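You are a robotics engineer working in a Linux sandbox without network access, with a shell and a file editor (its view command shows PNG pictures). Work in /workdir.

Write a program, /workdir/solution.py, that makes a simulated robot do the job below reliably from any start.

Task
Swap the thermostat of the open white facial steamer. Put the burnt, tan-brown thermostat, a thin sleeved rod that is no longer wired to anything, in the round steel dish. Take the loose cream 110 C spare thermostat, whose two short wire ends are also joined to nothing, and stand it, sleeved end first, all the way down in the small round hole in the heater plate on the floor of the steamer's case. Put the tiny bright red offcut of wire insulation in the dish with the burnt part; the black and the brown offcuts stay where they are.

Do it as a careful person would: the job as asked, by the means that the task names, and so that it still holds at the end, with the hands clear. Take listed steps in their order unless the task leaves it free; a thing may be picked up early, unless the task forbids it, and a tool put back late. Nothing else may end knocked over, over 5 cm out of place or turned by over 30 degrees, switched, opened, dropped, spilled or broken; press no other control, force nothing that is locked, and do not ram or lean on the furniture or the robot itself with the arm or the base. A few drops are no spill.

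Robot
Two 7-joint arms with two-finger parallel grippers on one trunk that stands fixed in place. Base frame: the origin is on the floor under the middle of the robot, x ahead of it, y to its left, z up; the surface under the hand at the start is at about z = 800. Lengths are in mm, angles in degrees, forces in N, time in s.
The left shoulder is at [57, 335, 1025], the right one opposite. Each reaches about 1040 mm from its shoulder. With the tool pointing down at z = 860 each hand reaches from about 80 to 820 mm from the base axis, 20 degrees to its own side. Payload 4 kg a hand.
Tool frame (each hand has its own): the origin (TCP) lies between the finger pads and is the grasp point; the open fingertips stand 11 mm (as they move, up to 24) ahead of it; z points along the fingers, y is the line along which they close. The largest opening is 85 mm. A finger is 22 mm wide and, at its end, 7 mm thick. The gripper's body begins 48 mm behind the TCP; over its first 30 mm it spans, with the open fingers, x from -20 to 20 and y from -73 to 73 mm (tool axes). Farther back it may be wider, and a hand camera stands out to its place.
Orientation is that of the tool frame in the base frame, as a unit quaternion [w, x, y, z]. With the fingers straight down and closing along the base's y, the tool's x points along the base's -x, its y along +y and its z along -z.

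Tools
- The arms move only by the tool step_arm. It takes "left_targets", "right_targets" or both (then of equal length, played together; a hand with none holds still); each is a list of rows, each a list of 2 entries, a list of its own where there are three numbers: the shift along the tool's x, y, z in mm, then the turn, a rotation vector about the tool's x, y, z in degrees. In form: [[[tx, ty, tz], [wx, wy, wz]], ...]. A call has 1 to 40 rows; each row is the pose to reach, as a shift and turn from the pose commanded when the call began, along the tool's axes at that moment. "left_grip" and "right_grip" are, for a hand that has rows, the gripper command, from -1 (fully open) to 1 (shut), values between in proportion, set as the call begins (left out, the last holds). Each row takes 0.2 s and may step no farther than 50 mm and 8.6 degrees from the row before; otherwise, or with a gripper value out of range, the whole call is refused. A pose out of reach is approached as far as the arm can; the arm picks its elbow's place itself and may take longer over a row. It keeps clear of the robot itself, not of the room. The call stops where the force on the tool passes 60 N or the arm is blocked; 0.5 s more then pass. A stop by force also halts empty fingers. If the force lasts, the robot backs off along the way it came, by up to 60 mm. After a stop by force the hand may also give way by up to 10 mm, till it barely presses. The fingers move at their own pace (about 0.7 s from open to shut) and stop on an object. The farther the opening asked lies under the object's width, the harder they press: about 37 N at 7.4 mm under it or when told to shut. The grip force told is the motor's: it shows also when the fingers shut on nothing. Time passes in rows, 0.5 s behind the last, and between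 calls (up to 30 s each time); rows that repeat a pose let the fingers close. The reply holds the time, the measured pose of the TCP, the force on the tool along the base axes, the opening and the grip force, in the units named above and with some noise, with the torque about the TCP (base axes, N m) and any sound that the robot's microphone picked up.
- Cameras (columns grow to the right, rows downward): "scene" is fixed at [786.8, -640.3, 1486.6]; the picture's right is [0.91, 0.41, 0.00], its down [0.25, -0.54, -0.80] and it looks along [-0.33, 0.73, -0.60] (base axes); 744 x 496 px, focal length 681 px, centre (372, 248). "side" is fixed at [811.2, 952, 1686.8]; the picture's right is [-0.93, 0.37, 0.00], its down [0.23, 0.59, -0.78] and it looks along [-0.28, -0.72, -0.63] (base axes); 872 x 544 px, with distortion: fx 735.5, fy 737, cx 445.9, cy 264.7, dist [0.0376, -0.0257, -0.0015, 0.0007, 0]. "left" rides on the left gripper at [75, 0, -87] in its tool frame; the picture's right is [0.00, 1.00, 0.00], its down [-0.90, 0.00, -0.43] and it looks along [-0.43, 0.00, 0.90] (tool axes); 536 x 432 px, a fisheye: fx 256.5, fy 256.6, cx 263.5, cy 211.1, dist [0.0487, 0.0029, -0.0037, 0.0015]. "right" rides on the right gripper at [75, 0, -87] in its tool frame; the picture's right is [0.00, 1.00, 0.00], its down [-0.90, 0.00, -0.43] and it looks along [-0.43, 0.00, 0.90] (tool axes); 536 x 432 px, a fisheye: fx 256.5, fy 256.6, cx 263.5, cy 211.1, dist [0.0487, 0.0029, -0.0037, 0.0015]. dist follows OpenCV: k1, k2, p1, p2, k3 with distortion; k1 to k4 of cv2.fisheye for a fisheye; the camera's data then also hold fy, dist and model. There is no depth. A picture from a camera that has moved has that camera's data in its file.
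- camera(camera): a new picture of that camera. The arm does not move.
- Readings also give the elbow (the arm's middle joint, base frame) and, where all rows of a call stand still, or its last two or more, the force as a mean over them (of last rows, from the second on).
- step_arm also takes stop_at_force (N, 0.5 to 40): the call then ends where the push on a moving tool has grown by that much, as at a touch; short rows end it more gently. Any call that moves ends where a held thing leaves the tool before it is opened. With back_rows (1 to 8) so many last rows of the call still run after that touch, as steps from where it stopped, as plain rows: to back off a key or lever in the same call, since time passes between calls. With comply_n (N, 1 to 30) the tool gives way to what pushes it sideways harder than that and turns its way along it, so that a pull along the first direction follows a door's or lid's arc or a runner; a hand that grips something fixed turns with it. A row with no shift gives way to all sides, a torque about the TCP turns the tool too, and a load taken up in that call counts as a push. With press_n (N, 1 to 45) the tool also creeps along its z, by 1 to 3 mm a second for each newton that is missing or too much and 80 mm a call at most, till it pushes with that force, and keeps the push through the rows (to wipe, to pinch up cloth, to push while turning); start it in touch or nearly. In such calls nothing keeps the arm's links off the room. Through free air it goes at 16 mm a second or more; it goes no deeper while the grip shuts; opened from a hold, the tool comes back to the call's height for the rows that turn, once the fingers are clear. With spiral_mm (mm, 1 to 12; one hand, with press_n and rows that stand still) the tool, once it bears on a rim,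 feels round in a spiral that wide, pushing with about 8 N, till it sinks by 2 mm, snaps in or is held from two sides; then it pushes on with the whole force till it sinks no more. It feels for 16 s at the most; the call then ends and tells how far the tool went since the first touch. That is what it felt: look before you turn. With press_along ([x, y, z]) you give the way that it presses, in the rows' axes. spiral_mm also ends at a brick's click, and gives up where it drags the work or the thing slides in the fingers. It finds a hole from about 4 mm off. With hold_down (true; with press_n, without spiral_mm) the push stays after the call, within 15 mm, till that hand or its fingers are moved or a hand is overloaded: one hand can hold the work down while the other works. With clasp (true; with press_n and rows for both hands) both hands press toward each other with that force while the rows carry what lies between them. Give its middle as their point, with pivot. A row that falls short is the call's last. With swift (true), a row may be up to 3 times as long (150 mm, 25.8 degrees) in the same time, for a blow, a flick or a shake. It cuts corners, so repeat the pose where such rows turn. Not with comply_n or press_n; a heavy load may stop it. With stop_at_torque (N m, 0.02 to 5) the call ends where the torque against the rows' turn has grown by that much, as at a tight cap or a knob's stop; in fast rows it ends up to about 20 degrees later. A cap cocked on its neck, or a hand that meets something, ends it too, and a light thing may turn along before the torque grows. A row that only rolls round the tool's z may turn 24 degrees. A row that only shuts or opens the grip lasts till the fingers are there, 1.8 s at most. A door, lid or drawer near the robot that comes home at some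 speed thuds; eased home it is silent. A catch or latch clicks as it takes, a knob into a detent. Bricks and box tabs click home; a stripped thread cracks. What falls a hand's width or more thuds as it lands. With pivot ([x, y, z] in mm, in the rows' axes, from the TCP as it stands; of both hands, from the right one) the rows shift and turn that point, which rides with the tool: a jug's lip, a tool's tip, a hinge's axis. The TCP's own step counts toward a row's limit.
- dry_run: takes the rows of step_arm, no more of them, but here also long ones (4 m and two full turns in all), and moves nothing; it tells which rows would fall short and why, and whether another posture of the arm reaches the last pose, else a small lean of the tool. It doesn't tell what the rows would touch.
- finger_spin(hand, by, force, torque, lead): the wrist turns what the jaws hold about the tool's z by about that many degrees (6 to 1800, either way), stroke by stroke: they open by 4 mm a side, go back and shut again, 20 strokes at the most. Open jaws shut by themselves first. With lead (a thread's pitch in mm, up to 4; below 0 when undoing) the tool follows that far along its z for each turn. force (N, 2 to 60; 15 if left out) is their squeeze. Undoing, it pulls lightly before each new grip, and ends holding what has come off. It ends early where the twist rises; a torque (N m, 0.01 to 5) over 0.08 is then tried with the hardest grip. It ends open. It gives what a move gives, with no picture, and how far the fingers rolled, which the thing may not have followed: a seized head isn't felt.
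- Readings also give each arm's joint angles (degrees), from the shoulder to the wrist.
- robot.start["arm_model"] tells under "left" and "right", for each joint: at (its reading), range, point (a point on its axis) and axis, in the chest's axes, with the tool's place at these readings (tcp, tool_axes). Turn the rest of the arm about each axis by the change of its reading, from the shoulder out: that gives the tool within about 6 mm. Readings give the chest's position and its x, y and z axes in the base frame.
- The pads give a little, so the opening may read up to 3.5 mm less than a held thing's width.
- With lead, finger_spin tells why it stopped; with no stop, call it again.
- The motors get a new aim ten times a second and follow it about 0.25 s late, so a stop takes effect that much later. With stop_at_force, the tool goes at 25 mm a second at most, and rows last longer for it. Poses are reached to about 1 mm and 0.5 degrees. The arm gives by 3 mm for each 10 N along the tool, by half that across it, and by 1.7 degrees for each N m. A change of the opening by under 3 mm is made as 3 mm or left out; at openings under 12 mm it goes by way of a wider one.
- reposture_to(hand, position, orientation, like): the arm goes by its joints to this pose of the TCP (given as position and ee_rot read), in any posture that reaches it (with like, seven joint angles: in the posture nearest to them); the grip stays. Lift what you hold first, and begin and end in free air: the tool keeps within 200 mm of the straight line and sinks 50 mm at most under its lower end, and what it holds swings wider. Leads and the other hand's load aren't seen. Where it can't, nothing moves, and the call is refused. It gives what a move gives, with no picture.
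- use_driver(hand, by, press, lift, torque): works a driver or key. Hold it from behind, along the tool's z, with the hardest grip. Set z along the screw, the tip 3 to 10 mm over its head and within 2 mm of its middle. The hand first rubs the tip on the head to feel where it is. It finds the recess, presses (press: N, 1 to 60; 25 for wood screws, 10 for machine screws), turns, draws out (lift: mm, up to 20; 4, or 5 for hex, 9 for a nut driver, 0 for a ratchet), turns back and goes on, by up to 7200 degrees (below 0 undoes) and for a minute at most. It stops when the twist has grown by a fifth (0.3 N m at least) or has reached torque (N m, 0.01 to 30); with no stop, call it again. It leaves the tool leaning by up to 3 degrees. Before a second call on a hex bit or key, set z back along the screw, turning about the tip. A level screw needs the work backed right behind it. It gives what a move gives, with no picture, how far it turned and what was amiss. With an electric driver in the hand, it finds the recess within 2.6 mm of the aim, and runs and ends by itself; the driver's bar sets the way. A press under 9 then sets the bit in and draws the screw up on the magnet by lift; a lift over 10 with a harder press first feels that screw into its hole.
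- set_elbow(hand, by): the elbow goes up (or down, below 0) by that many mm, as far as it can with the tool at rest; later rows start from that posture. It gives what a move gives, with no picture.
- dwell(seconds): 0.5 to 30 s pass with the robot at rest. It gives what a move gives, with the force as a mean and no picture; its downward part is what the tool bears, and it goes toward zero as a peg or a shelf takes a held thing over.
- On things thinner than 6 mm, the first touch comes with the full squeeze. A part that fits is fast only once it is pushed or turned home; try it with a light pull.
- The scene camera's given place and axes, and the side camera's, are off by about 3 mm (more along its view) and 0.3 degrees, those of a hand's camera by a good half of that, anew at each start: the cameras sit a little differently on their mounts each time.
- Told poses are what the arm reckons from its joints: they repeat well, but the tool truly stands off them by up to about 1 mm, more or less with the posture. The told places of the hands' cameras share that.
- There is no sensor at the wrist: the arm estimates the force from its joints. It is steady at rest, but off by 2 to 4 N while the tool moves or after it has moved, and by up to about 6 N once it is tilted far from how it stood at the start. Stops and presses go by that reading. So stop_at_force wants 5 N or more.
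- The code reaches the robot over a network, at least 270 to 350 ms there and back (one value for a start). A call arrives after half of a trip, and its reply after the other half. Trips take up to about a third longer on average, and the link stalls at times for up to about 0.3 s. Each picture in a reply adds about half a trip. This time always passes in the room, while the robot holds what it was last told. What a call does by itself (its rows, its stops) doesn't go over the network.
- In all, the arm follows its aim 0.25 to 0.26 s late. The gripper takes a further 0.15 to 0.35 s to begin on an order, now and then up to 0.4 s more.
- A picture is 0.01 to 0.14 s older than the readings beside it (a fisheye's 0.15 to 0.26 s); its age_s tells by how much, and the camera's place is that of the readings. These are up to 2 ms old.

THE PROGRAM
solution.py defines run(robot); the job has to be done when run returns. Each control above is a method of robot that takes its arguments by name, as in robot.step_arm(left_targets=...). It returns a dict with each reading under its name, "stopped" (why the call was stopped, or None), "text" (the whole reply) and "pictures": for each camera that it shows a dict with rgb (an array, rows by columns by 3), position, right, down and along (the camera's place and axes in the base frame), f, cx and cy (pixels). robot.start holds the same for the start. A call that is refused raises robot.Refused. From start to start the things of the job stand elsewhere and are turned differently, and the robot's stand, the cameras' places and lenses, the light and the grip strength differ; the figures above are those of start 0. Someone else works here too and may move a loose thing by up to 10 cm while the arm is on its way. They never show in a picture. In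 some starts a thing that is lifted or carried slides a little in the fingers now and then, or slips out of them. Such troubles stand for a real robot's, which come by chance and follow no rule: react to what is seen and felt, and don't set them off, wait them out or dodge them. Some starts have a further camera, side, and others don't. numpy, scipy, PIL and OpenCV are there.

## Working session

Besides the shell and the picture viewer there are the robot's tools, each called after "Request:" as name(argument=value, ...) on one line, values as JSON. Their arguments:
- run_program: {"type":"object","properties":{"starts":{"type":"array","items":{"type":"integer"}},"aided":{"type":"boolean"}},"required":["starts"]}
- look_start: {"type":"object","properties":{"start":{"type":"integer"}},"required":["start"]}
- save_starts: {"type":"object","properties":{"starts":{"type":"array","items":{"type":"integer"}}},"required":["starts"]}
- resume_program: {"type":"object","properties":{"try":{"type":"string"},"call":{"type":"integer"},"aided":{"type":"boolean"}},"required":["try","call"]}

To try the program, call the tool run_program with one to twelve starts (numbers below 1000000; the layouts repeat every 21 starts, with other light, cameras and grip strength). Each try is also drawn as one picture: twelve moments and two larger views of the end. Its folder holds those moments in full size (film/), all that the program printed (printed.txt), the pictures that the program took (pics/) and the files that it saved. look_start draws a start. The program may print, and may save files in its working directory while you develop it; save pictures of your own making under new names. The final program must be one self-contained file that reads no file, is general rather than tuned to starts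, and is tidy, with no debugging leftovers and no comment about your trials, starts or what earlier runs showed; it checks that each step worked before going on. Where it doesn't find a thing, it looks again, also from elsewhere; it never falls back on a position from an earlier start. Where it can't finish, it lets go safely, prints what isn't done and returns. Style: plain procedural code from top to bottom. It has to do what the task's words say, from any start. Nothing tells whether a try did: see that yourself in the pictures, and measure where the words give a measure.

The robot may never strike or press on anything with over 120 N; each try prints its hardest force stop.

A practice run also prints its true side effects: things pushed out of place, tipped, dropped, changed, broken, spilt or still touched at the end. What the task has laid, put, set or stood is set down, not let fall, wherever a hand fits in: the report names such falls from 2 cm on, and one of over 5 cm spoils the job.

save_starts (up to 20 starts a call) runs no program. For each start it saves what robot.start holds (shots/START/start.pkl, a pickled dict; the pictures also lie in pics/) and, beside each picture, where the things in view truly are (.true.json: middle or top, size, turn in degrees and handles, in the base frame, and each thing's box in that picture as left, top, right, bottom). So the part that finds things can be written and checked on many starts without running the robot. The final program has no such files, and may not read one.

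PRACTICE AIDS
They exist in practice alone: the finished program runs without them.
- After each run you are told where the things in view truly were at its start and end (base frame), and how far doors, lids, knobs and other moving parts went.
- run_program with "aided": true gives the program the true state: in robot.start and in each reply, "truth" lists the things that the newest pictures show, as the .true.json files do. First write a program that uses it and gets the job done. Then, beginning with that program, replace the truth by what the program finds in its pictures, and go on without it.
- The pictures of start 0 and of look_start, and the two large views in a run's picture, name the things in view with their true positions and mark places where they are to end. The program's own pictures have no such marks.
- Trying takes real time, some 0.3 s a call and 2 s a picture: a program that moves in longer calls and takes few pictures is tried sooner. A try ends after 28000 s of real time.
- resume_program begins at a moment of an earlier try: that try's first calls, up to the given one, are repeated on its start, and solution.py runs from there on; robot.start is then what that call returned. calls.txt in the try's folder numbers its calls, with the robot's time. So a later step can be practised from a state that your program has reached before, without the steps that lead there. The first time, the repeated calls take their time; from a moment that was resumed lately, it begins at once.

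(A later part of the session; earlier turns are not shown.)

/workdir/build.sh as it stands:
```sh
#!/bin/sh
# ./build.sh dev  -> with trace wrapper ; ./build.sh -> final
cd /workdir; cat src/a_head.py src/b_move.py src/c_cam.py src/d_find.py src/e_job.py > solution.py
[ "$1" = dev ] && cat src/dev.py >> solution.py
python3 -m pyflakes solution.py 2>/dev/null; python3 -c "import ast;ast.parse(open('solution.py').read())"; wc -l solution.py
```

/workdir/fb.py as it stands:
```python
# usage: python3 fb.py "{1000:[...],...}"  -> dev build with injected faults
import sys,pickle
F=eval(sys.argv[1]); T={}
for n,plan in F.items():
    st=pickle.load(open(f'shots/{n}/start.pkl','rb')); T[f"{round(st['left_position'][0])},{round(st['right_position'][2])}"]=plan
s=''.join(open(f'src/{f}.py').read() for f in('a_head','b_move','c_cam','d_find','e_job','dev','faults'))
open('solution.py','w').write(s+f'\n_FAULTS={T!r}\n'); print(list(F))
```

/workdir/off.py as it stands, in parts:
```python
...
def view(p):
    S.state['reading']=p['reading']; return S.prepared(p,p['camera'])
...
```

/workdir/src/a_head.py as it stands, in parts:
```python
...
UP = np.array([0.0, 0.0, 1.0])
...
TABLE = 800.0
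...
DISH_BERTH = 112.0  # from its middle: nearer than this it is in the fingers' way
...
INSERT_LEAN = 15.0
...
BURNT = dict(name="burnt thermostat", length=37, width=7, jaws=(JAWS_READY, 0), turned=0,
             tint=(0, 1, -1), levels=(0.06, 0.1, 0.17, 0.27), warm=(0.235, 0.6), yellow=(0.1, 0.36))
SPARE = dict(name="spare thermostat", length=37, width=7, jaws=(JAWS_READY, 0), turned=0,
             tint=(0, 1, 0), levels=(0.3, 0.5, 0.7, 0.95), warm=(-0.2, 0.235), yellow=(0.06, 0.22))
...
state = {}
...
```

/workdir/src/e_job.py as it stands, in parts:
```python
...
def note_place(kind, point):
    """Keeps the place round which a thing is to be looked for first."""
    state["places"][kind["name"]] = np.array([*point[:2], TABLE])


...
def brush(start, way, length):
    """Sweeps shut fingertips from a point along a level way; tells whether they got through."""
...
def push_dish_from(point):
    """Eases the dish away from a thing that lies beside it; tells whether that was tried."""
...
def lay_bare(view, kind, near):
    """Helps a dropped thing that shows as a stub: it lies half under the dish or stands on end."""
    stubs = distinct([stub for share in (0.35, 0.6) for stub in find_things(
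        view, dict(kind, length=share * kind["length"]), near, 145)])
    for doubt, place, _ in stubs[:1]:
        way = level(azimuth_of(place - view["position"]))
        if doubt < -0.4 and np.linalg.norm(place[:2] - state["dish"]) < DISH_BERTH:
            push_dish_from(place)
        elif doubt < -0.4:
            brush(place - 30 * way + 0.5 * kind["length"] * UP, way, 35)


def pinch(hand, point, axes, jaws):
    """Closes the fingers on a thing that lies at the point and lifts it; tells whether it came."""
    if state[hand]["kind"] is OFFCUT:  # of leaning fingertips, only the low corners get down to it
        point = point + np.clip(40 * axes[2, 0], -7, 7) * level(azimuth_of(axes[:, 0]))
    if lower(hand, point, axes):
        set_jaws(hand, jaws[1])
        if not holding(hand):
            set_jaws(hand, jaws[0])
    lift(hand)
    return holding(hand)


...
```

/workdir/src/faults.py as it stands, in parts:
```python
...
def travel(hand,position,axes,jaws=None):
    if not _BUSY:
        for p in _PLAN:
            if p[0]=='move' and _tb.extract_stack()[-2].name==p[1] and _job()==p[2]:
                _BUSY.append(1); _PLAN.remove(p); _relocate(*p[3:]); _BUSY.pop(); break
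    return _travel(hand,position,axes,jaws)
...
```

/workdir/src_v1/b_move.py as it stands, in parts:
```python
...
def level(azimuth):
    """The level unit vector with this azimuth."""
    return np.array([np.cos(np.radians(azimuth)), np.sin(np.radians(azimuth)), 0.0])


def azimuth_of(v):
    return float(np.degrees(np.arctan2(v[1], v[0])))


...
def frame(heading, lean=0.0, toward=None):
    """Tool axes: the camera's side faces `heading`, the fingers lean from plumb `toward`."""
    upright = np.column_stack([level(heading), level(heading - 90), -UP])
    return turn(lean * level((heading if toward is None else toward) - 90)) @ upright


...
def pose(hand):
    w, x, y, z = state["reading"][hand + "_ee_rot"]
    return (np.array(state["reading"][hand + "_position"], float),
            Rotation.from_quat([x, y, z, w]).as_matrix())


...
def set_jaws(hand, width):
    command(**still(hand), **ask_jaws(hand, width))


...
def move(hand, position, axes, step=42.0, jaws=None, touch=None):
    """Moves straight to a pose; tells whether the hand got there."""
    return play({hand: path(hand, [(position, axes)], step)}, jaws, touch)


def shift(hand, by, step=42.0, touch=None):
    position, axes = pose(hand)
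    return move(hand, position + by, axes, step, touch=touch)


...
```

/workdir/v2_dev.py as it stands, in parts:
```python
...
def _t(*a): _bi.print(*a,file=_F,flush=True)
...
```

```bash
cd /workdir && python3 t20.py runs/028_start745684 runs/032_start1002 runs/032_start1013 runs/032_start1018 2>&1 | grep " o " | head; python3 - <<'E'
p='src/e_job.py'; s=open(p).read()
a=s.index('    for doubt, place, _ in stubs[:1]:'); b=s.index('def pinch(')
s=s[:a]+'''    if not stubs or stubs[0][0] > -0.55:
        return
    place = stubs[0][1]
    if np.linalg.norm(place[:2] - state["dish"]) < DISH_BERTH:
        push_dish_from(place)
    elif kind is not BURNT:  # which is carried level and is too long to land on its end
        way = level(azimuth_of(place - view["position"]))
        brush(place - 30 * way + 0.5 * kind["length"] * UP, way, 35)


'''+s[b:]
open(p,'w').write(s)
E
cat >> src/faults.py <<'E'
_ins2=insert_spare
def insert_spare(hand):
    if ('stand',) in _PLAN:
        _PLAN.remove(('stand',)); pt=np.array([*pose(hand)[0][:2],TABLE])+(0,60,0); a=frame(0,INSERT_LEAN); tip=state[hand]['hanging'][0]
        travel(hand,pt+15*UP-a@tip,a); move(hand,pt+1.5*UP-a@tip,a,2,touch=6); set_jaws(hand,16); shift(hand,50*UP,10); set_jaws(hand,0); note_place(SPARE,pt); _t('    > STAND injected'); return False
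    return _ins2(hand)
E
python3 fb.py "{1001:[('beside','b',84,0,90,0)],1004:[('stand',)],1007:[('stand',)],1010:[('beside','o',80,10,0,0)],1006:[('beside','o',79,150,60,0)]}"
```

```text
028_start745684 36 o -0.16 [577. -41.] false
032_start1002 24 o -0.42 [ 503. -100.] TRUE tilt 90
032_start1002 58 o -0.51 [503. -99.] TRUE tilt 90
032_start1002 71 o -0.75 [350. 213.] TRUE tilt 90
032_start1002 82 o -0.66 [349. 221.] TRUE tilt 90
032_start1002 96 o -0.29 [357. 312.] TRUE tilt 90
032_start1013 25 o -0.35 [500. -47.] TRUE tilt 90
032_start1013 59 o -0.69 [499. -48.] TRUE tilt 90
032_start1013 80 o -0.73 [385. 190.] TRUE tilt 90
032_start1013 94 o -0.27 [342. 276.] TRUE tilt 90
[1001, 1004, 1007, 1010, 1006]
```

Request:
run_program(starts=[1001,1004,1007,1010,1006], aided=true)

```text
start 1001: the program ran to its end; ended at 241 s after 116 calls; force stops 0; side effects: none; picture: runs/033_start1001/film.png
truly, at the start (base frame, mm): burnt thermostat middle [769.0, 220.0, 809.0], turned -90.0 degrees; steel parts dish middle [357.0, 208.0, 821.0], turned 43.0 degrees; spare thermostat middle [480.0, -181.0, 804.0], turned 0.0 degrees; heater hole top [723.0, -40.0, 819.0], turned -90.0 degrees; insulation offcut middle [500.0, -50.0, 802.0], turned -90.0 degrees; heat knob middle [595.0, -74.0, 889.0], turned to 35.0 degrees (shut -35.0, open 35.0); white switch lead middle [655.0, 13.0, 900.0]; arm set screw middle [691.0, -91.0, 886.0], turned to 0.0 degrees (shut 0.0, open 540.0); thermostat lead middle [664.0, -54.0, 861.0]; thermostat lead middle [649.0, -30.0, 842.0]; red wire splice middle [705.0, -48.0, 882.0], turned 106.0 degrees; white lamp lead middle [669.0, 26.0, 881.0]; facial steamer middle [695.0, -57.0, 875.0], turned -90.0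 degrees; red wire middle [696.0, -10.0, 884.0]; brown wire middle [669.0, 5.0, 851.0]; steam nozzle middle [695.0, -300.0, 870.0], turned to -0.0 degrees (shut 0.0, open 90.0)
truly, at the end (base frame, mm): burnt thermostat middle [307.0, 204.0, 818.0], turned 174.0 degrees; steel parts dish middle [326.0, 208.0, 821.0], turned 39.0 degrees; spare thermostat middle [723.0, -39.0, 850.0], turned 10.0 degrees; heater hole top [723.0, -40.0, 819.0], turned -90.0 degrees; insulation offcut middle [347.0, 205.0, 816.0], turned -90.0 degrees; steamer cord middle [593.0, 441.0, 807.0]; pliers middle [609.0, -568.0, 808.0], turned -15.0 degrees; fuse test button middle [644.0, 630.0, 831.0], slid to -0.0 (shut 0.0, open 2.0); insulation offcut middle [645.0, -445.0, 802.0], turned 110.0 degrees; blackened fuse middle [670.0, 420.0, 803.0], turned -11.0 degrees; fuse tester middle [680.0, 630.0, 818.0], turned -90.0 degrees; steam nozzle middle [695.0, -300.0, 870.0], turned to 0.0 degrees (shut 0.0, open 90.0); insulating tape middle [715.0, -660.0, 809.0], turned -20.0 degrees; steamer plug middle [786.0, 485.0, 818.0], turned -90.0 degrees; insulating tape middle [700.0, 285.0, 814.0], turned 50.0 degrees
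truly, parts that move: heat knob turns from -35 (shut) to 35 (open) degrees: 35 at the start, 35 to 35 on the way, 35 at the end; arm set screw turns from 0 (shut) to 540 (open) degrees: 0 at the start, 0 to 0 on the way, 0 at the end; steam nozzle turns from 0 (shut) to 90 (open) degrees: -0 at the start, -0 to -0 on the way, 0 at the end; steamer power switch turns from -25 (shut) to 25 (open) degrees: -25 at the start, -25 to -25 on the way, -25 at the end; front strap screw turns from 0 (shut) to 540 (open) degrees: 0 at the start, 0 to 0 on the way, 0 at the end; rear strap screw turns from 0 (shut) to 540 (open) degrees: 0 at the start, 0 to 0 on the way, 0 at the end; fuse test button slides from 0 (shut) to 2 (open) mm: -0 at the start, -0 to -0 on the way, -0 at the end; nose plate screw turns from 0 (shut) to 540 (open) degrees: 0 at the start, 0 to 0 on the way, 0 at the end
Done: burnt thermostat and red offcut in the dish, spare in the hole.

start 1004: the program ran to its end; ended at 241 s after 114 calls; force stops 0; side effects: none; picture: runs/033_start1004/film.png
truly, at the start (base frame, mm): burnt thermostat middle [769.0, 220.0, 809.0], turned -90.0 degrees; steel parts dish middle [353.0, 261.0, 821.0], turned -73.0 degrees; spare thermostat middle [480.0, -181.0, 804.0], turned 0.0 degrees; heater hole top [723.0, -40.0, 819.0], turned -90.0 degrees; insulation offcut middle [500.0, -50.0, 802.0], turned -90.0 degrees; heat knob middle [595.0, -74.0, 889.0], turned to 35.0 degrees (shut -35.0, open 35.0); steamer power switch middle [592.0, -19.0, 884.0], turned to -25.0 degrees (shut -25.0, open 25.0); wired thermostat middle [646.0, -82.0, 844.0], turned 177.0 degrees; arm set screw middle [691.0, -92.0, 886.0], turned to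 0.0 degrees (shut 0.0, open 540.0); thermostat lead middle [664.0, -54.0, 861.0]; white switch lead middle [655.0, 13.0, 900.0]; thermostat lead middle [649.0, -30.0, 842.0]; red wire splice middle [705.0, -48.0, 882.0], turned 106.0 degrees; steam nozzle middle [695.0, -300.0, 870.0], turned to -0.0 degrees (shut 0.0, open 90.0); facial steamer middle [695.0, -58.0, 875.0], turned -90.0 degrees; brown wire splice middle [669.0, -35.0, 842.0], turned 16.0 degrees
truly, at the end (base frame, mm): burnt thermostat middle [346.0, 279.0, 818.0], turned -90.0 degrees; steel parts dish middle [353.0, 261.0, 821.0], turned -73.0 degrees; spare thermostat middle [724.0, -39.0, 850.0], turned -170.0 degrees; heater hole top [723.0, -40.0, 819.0], turned -90.0 degrees; insulation offcut middle [356.0, 238.0, 816.0], turned -90.0 degrees; steamer cord middle [593.0, 441.0, 807.0]; pliers middle [609.0, -568.0, 808.0], turned -15.0 degrees; fuse test button middle [644.0, 630.0, 831.0], slid to -0.0 (shut 0.0, open 2.0); insulation offcut middle [645.0, -445.0, 802.0], turned 110.0 degrees; blackened fuse middle [670.0, 420.0, 803.0], turned -11.0 degrees; fuse tester middle [680.0, 630.0, 818.0], turned -90.0 degrees; steam nozzle middle [695.0, -300.0, 870.0], turned to 0.0 degrees (shut 0.0, open 90.0); insulating tape middle [715.0, -660.0, 809.0], turned -20.0 degrees; steamer plug middle [786.0, 485.0, 818.0], turned -90.0 degrees; insulating tape middle [700.0, 285.0, 814.0], turned 50.0 degrees; insulation offcut middle [765.0, 390.0, 802.0], turned 75.0 degrees
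truly, parts that move: heat knob turns from -35 (shut) to 35 (open) degrees: 35 at the start, 35 to 35 on the way, 35 at the end; steamer power switch turns from -25 (shut) to 25 (open) degrees: -25 at the start, -25 to -25 on the way, -25 at the end; arm set screw turns from 0 (shut) to 540 (open) degrees: 0 at the start, 0 to 0 on the way, 0 at the end; steam nozzle turns from 0 (shut) to 90 (open) degrees: -0 at the start, -0 to -0 on the way, 0 at the end; rear strap screw turns from 0 (shut) to 540 (open) degrees: 0 at the start, 0 to 0 on the way, 0 at the end; nose plate screw turns from 0 (shut) to 540 (open) degrees: 0 at the start, 0 to 0 on the way, 0 at the end; front strap screw turns from 0 (shut) to 540 (open) degrees: 0 at the start, 0 to 0 on the way, 0 at the end; fuse test button slides from 0 (shut) to 2 (open) mm: -0 at the start, -0 to -0 on the way, -0 at the end
Done: burnt thermostat and red offcut in the dish, spare in the hole.

start 1007: the program ran to its end; ended at 243 s after 112 calls; force stops 0; side effects: none; picture: runs/033_start1007/film.png
truly, at the start (base frame, mm): burnt thermostat middle [769.0, 220.0, 809.0], turned -90.0 degrees; steel parts dish middle [322.0, 322.0, 821.0], turned 2.0 degrees; spare thermostat middle [480.0, -181.0, 804.0], turned 0.0 degrees; heater hole top [723.0, -40.0, 819.0], turned -90.0 degrees; insulation offcut middle [500.0, -50.0, 802.0], turned -90.0 degrees; heat knob middle [595.0, -74.0, 889.0], turned to 35.0 degrees (shut -35.0, open 35.0); steamer power switch middle [592.0, -19.0, 884.0], turned to -25.0 degrees (shut -25.0, open 25.0); wired thermostat middle [646.0, -82.0, 844.0], turned 177.0 degrees; arm set screw middle [691.0, -91.0, 886.0], turned to 0.0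 degrees (shut 0.0, open 540.0); front strap screw middle [671.0, -98.0, 860.0], turned to 0.0 degrees (shut 0.0, open 540.0); white switch lead middle [655.0, 13.0, 900.0]; thermostat lead middle [664.0, -54.0, 861.0]; thermostat lead middle [649.0, -30.0, 842.0]; red wire splice middle [705.0, -48.0, 882.0], turned 106.0 degrees; steam nozzle middle [695.0, -300.0, 870.0], turned to -0.0 degrees (shut 0.0, open 90.0); facial steamer middle [695.0, -57.0, 875.0], turned -90.0 degrees
truly, at the end (base frame, mm): burnt thermostat middle [325.0, 343.0, 818.0], turned -120.0 degrees; steel parts dish middle [322.0, 322.0, 821.0], turned 2.0 degrees; spare thermostat middle [723.0, -39.0, 850.0], turned -170.0 degrees; heater hole top [723.0, -40.0, 819.0], turned -90.0 degrees; insulation offcut middle [314.0, 304.0, 816.0], turned -90.0 degrees; steamer cord middle [593.0, 441.0, 807.0]; pliers middle [609.0, -568.0, 808.0], turned -15.0 degrees; fuse test button middle [644.0, 630.0, 831.0], slid to -0.0 (shut 0.0, open 2.0); insulation offcut middle [645.0, -445.0, 802.0], turned 110.0 degrees; blackened fuse middle [670.0, 420.0, 803.0], turned -11.0 degrees; fuse tester middle [680.0, 630.0, 818.0], turned -90.0 degrees; steam nozzle middle [695.0, -299.0, 870.0], turned to 0.0 degrees (shut 0.0, open 90.0); insulating tape middle [715.0, -660.0, 809.0], turned -20.0 degrees; steamer plug middle [786.0, 485.0, 818.0], turned -90.0 degrees; insulating tape middle [700.0, 285.0, 814.0], turned 50.0 degrees
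truly, parts that move: heat knob turns from -35 (shut) to 35 (open) degrees: 35 at the start, 35 to 35 on the way, 35 at the end; steamer power switch turns from -25 (shut) to 25 (open) degrees: -25 at the start, -25 to -25 on the way, -25 at the end; arm set screw turns from 0 (shut) to 540 (open) degrees: 0 at the start, 0 to 0 on the way, 0 at the end; front strap screw turns from 0 (shut) to 540 (open) degrees: 0 at the start, 0 to 0 on the way, 0 at the end; steam nozzle turns from 0 (shut) to 90 (open) degrees: -0 at the start, -0 to -0 on the way, 0 at the end; rear strap screw turns from 0 (shut) to 540 (open) degrees: 0 at the start, 0 to 0 on the way, 0 at the end; nose plate screw turns from 0 (shut) to 540 (open) degrees: 0 at the start, 0 to 0 on the way, 0 at the end; fuse test button slides from 0 (shut) to 2 (open) mm: -0 at the start, -0 to -0 on the way, -0 at the end
Done: burnt thermostat and red offcut in the dish, spare in the hole.

start 1010: the program ran to its end; ended at 216 s after 103 calls; force stops 0; side effects: none; picture: runs/033_start1010/film.png
truly, at the start (base frame, mm): burnt thermostat middle [769.0, 220.0, 809.0], turned -90.0 degrees; steel parts dish middle [408.0, 319.0, 821.0], turned 15.0 degrees; spare thermostat middle [480.0, -181.0, 804.0], turned 0.0 degrees; insulation offcut middle [500.0, -50.0, 802.0], turned -90.0 degrees; heat knob middle [595.0, -74.0, 889.0], turned to 35.0 degrees (shut -35.0, open 35.0); steamer power switch middle [592.0, -19.0, 884.0], turned to -25.0 degrees (shut -25.0, open 25.0); wired thermostat middle [646.0, -82.0, 844.0], turned 177.0 degrees; arm set screw middle [691.0, -92.0, 886.0], turned to 0.0 degrees (shut 0.0, open 540.0); thermostat lead middle [664.0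, -54.0, 861.0]; white switch lead middle [655.0, 13.0, 900.0]; steamer cord middle [593.0, 441.0, 807.0]; insulating tape middle [700.0, 285.0, 814.0], turned 50.0 degrees; thermostat lead middle [649.0, -30.0, 842.0]; steam nozzle middle [695.0, -300.0, 870.0], turned to -0.0 degrees (shut 0.0, open 90.0); red wire splice middle [705.0, -48.0, 882.0], turned 106.0 degrees; facial steamer middle [695.0, -58.0, 875.0], turned -90.0 degrees
truly, at the end (base frame, mm): burnt thermostat middle [366.0, 332.0, 818.0], turned -89.0 degrees; steel parts dish middle [373.0, 313.0, 821.0], turned 17.0 degrees; spare thermostat middle [723.0, -39.0, 850.0], turned 9.0 degrees; heater hole top [723.0, -40.0, 819.0], turned -90.0 degrees; insulation offcut middle [366.0, 298.0, 816.0], turned 0.0 degrees; steamer cord middle [593.0, 441.0, 807.0]; pliers middle [609.0, -568.0, 808.0], turned -15.0 degrees; fuse test button middle [644.0, 630.0, 831.0], slid to -0.0 (shut 0.0, open 2.0); insulation offcut middle [645.0, -445.0, 802.0], turned 110.0 degrees; blackened fuse middle [670.0, 420.0, 803.0], turned -11.0 degrees; fuse tester middle [680.0, 630.0, 818.0], turned -90.0 degrees; steam nozzle middle [695.0, -300.0, 870.0], turned to 0.0 degrees (shut 0.0, open 90.0); insulating tape middle [715.0, -660.0, 809.0], turned -20.0 degrees; steamer plug middle [786.0, 485.0, 818.0], turned -90.0 degrees; insulating tape middle [700.0, 285.0, 814.0], turned 50.0 degrees
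truly, parts that move: heat knob turns from -35 (shut) to 35 (open) degrees: 35 at the start, 35 to 35 on the way, 35 at the end; steamer power switch turns from -25 (shut) to 25 (open) degrees: -25 at the start, -25 to -25 on the way, -25 at the end; arm set screw turns from 0 (shut) to 540 (open) degrees: 0 at the start, 0 to 0 on the way, 0 at the end; steam nozzle turns from 0 (shut) to 90 (open) degrees: -0 at the start, -0 to -0 on the way, 0 at the end; nose plate screw turns from 0 (shut) to 540 (open) degrees: 0 at the start, 0 to 0 on the way, 0 at the end; rear strap screw turns from 0 (shut) to 540 (open) degrees: 0 at the start, 0 to 0 on the way, 0 at the end; fuse test button slides from 0 (shut) to 2 (open) mm: -0 at the start, -0 to -0 on the way, -0 at the end
Done: burnt thermostat and red offcut in the dish, spare in the hole.

start 1006: the program ran to its end; ended at 200 s after 93 calls; force stops 0; side effects: none; picture: runs/033_start1006/film.png
truly, at the start (base frame, mm): burnt thermostat middle [769.0, 170.0, 809.0], turned -90.0 degrees; steel parts dish middle [360.0, 138.0, 821.0], turned 162.0 degrees; spare thermostat middle [480.0, -231.0, 804.0], turned 0.0 degrees; insulation offcut middle [500.0, -100.0, 802.0], turned -90.0 degrees; heat knob middle [595.0, -124.0, 889.0], turned to 35.0 degrees (shut -35.0, open 35.0); steamer power switch middle [592.0, -69.0, 884.0], turned to -25.0 degrees (shut -25.0, open 25.0); white switch lead middle [655.0, -37.0, 900.0]; wired thermostat middle [646.0, -132.0, 844.0], turned 177.0 degrees; thermostat lead middle [664.0, -104.0, 861.0]; steamer cord middle [593.0, 391.0, 807.0]; red wire splice middle [705.0, -98.0, 882.0], turned 106.0 degrees; white lamp lead middle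 [669.0, -24.0, 881.0]; insulating tape middle [700.0, 235.0, 814.0], turned 50.0 degrees; red wire middle [696.0, -60.0, 884.0]; facial steamer middle [695.0, -107.0, 875.0], turned -90.0 degrees; brown wire middle [669.0, -45.0, 851.0]
truly, at the end (base frame, mm): burnt thermostat middle [379.0, 147.0, 818.0], turned -90.0 degrees; steel parts dish middle [382.0, 125.0, 821.0], turned 162.0 degrees; spare thermostat middle [723.0, -89.0, 850.0], turned 10.0 degrees; insulation offcut middle [373.0, 103.0, 816.0], turned -131.0 degrees; fuse test button middle [644.0, 580.0, 831.0], slid to -0.0 (shut 0.0, open 2.0); steamer cord middle [593.0, 391.0, 807.0]; pliers middle [609.0, -618.0, 808.0], turned -15.0 degrees; insulation offcut middle [645.0, -495.0, 802.0], turned 110.0 degrees; steam nozzle middle [695.0, -350.0, 870.0], turned to 0.0 degrees (shut 0.0, open 90.0); fuse tester middle [680.0, 580.0, 818.0], turned -90.0 degrees; blackened fuse middle [670.0, 370.0, 803.0], turned -11.0 degrees; steamer plug middle [786.0, 435.0, 818.0], turned -90.0 degrees; insulating tape middle [715.0, -710.0, 809.0], turned -20.0 degrees; insulation offcut middle [765.0, 340.0, 802.0], turned 75.0 degrees; insulating tape middle [700.0, 235.0, 814.0], turned 50.0 degrees; heat knob middle [595.0, -124.0, 889.0], turned to 35.0 degrees (shut -35.0, open 35.0)
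truly, parts that move: heat knob turns from -35 (shut) to 35 (open) degrees: 35 at the start, 35 to 35 on the way, 35 at the end; steamer power switch turns from -25 (shut) to 25 (open) degrees: -25 at the start, -25 to -25 on the way, -25 at the end; steam nozzle turns from 0 (shut) to 90 (open) degrees: -0 at the start, -0 to -0 on the way, 0 at the end; arm set screw turns from 0 (shut) to 540 (open) degrees: 0 at the start, 0 to 0 on the way, 0 at the end; fuse test button slides from 0 (shut) to 2 (open) mm: -0 at the start, -0 to -0 on the way, -0 at the end; rear strap screw turns from 0 (shut) to 540 (open) degrees: 0 at the start, 0 to 0 on the way, 0 at the end; nose plate screw turns from 0 (shut) to 540 (open) degrees: 0 at the start, 0 to 0 on the way, 0 at the end
Done: burnt thermostat and red offcut in the dish, spare in the hole.
```

```bash
cd /workdir && for n in 1001 1004 1007 1010 1006; do echo $n $(grep -h "injected\|> brush\|push_dish_from = True" runs/033_start$n/trace.txt | sed 's/ *> //' | tr '\n' ';'); done; ./build.sh && cp solution.py final_v2.py && awk 'length>100' solution.py; diff final_v1.py final_v2.py
```

```text
1001 BESIDE injected;brush = True;push_dish_from = True;
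1004 STAND injected;brush = True;
1007 STAND injected;brush = True;
1010 BESIDE injected;brush = True;push_dish_from = True;
1006 BESIDE injected;brush = True;push_dish_from = True;
1219 solution.py
51a52,53
> DISH_BERTH = 112.0  # from its middle: nearer than this it is in the fingers' way
> DISH_LEEWAY = 36.0  # how far in all it may be pushed from its place
705c707
< def inspect(kind, place, swing=0.0):
---
> def inspect(kind, place, swing=0.0, dropped=False):
712c714,717
<             return spot(view, kind, place, 145)
---
>             thing = spot(view, kind, place, 145)
>             if thing is None and dropped:
>                 lay_bare(view, kind, place)
>             return thing
718c723
<     tried = []
---
>     dropped, tried = any(state[hand].get("kind") is kind for hand in SIDE), []
721c726
<             thing = inspect(kind, state["places"][kind["name"]], (0, 70, -70)[index])
---
>             thing = inspect(kind, state["places"][kind["name"]], (0, 70, -70)[index], dropped)
731a737,738
>                 if not thing and dropped and push_dish_from(place):
>                     thing = inspect(kind, place)
774a782,827
> def brush(start, way, length):
>     """Sweeps shut fingertips from a point along a level way; tells whether they got through."""
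>     for hand in sorted(SIDE, key=lambda h: np.linalg.norm(start - state[h]["shoulder"])):
>         axes = reach_down(hand, start, [azimuth_of(way), azimuth_of(-way)])
>         if axes is None:
>             continue
>         position = standing(start, axes)
>         if clearance(hand, position + length * way, axes, with_dish=False) > 4:
>             through = (travel(hand, *raised(hand, position, axes, CARRY), jaws=0)
>                        and move(hand, position, axes, step=5, touch=8)
>                        and shift(hand, length * way, step=4, touch=12)
>                        and shift(hand, -8 * way))
>             lift(hand)
>             set_jaws(hand, JAWS_READY)
>             return through
>     return False
> 
> 
> def push_dish_from(point):
>     """Eases the dish away from a thing that lies beside it; tells whether that was tried."""
>     away = state["dish"] - point[:2]
>     push = min(DISH_BERTH + 5 - np.linalg.norm(away), DISH_LEEWAY - state["dish_pushed"])
>     if push < 5 or in_dish(point):
>         return False
>     state["dish_pushed"] += push
>     way = level(azimuth_of(away))
>     start = np.array([*state["dish"], TABLE + DISH_HEIGHT / 2]) - (DISH_RADIUS + 22) * way
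>     if brush(start, way, 11 + push):
>         state["dish"] = state["dish"] + push * way[:2]
>     return True
> 
> 
> def lay_bare(view, kind, near):
>     """Helps a dropped thing that shows as a stub: it lies half under the dish or stands on end."""
>     stubs = distinct([stub for share in (0.35, 0.6) for stub in find_things(
>         view, dict(kind, length=share * kind["length"]), near, 145)])
>     if not stubs or stubs[0][0] > -0.55:
>         return
>     place = stubs[0][1]
>     if np.linalg.norm(place[:2] - state["dish"]) < DISH_BERTH:
>         push_dish_from(place)
>     elif kind is not BURNT:  # which is carried level and is too long to land on its end
>         way = level(azimuth_of(place - view["position"]))
>         brush(place - 30 * way + 0.5 * kind["length"] * UP, way, 35)
> 
> 
818a872
>         seen_closely = thing is not None
822a877,879
>         if not (grasp and grasp[2]) and push_dish_from(middle):
>             thing = None
>             continue
833a891
>             thing = None if seen_closely else thing
859c917,921
<     rests = lower(hand, point, axes) and still_held(hand)
---
>     if state[hand]["kind"] is OFFCUT:  # pressed on the ground, it could wedge under a fingertip
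>         down = move(hand, standing(point, axes) + 5 * UP, axes, step=4, touch=8)
>     else:
>         down = lower(hand, point, axes)
>     rests = still_held(hand) and down
916c978
<         point = middle + 20 * state.get("free side", level(heading + 90))
---
>         point = middle + 20 * state.get("free_side", level(heading + 90))
953c1015
<             state["free side"] = level(azimuth_of(state["dish"] - taken))
---
>             state["free_side"] = level(azimuth_of(state["dish"] - taken))
1131c1193
<     state.update(robot=robot, reading=robot.start, places={},
---
>     state.update(robot=robot, reading=robot.start, places={}, dish_pushed=0.0,
```

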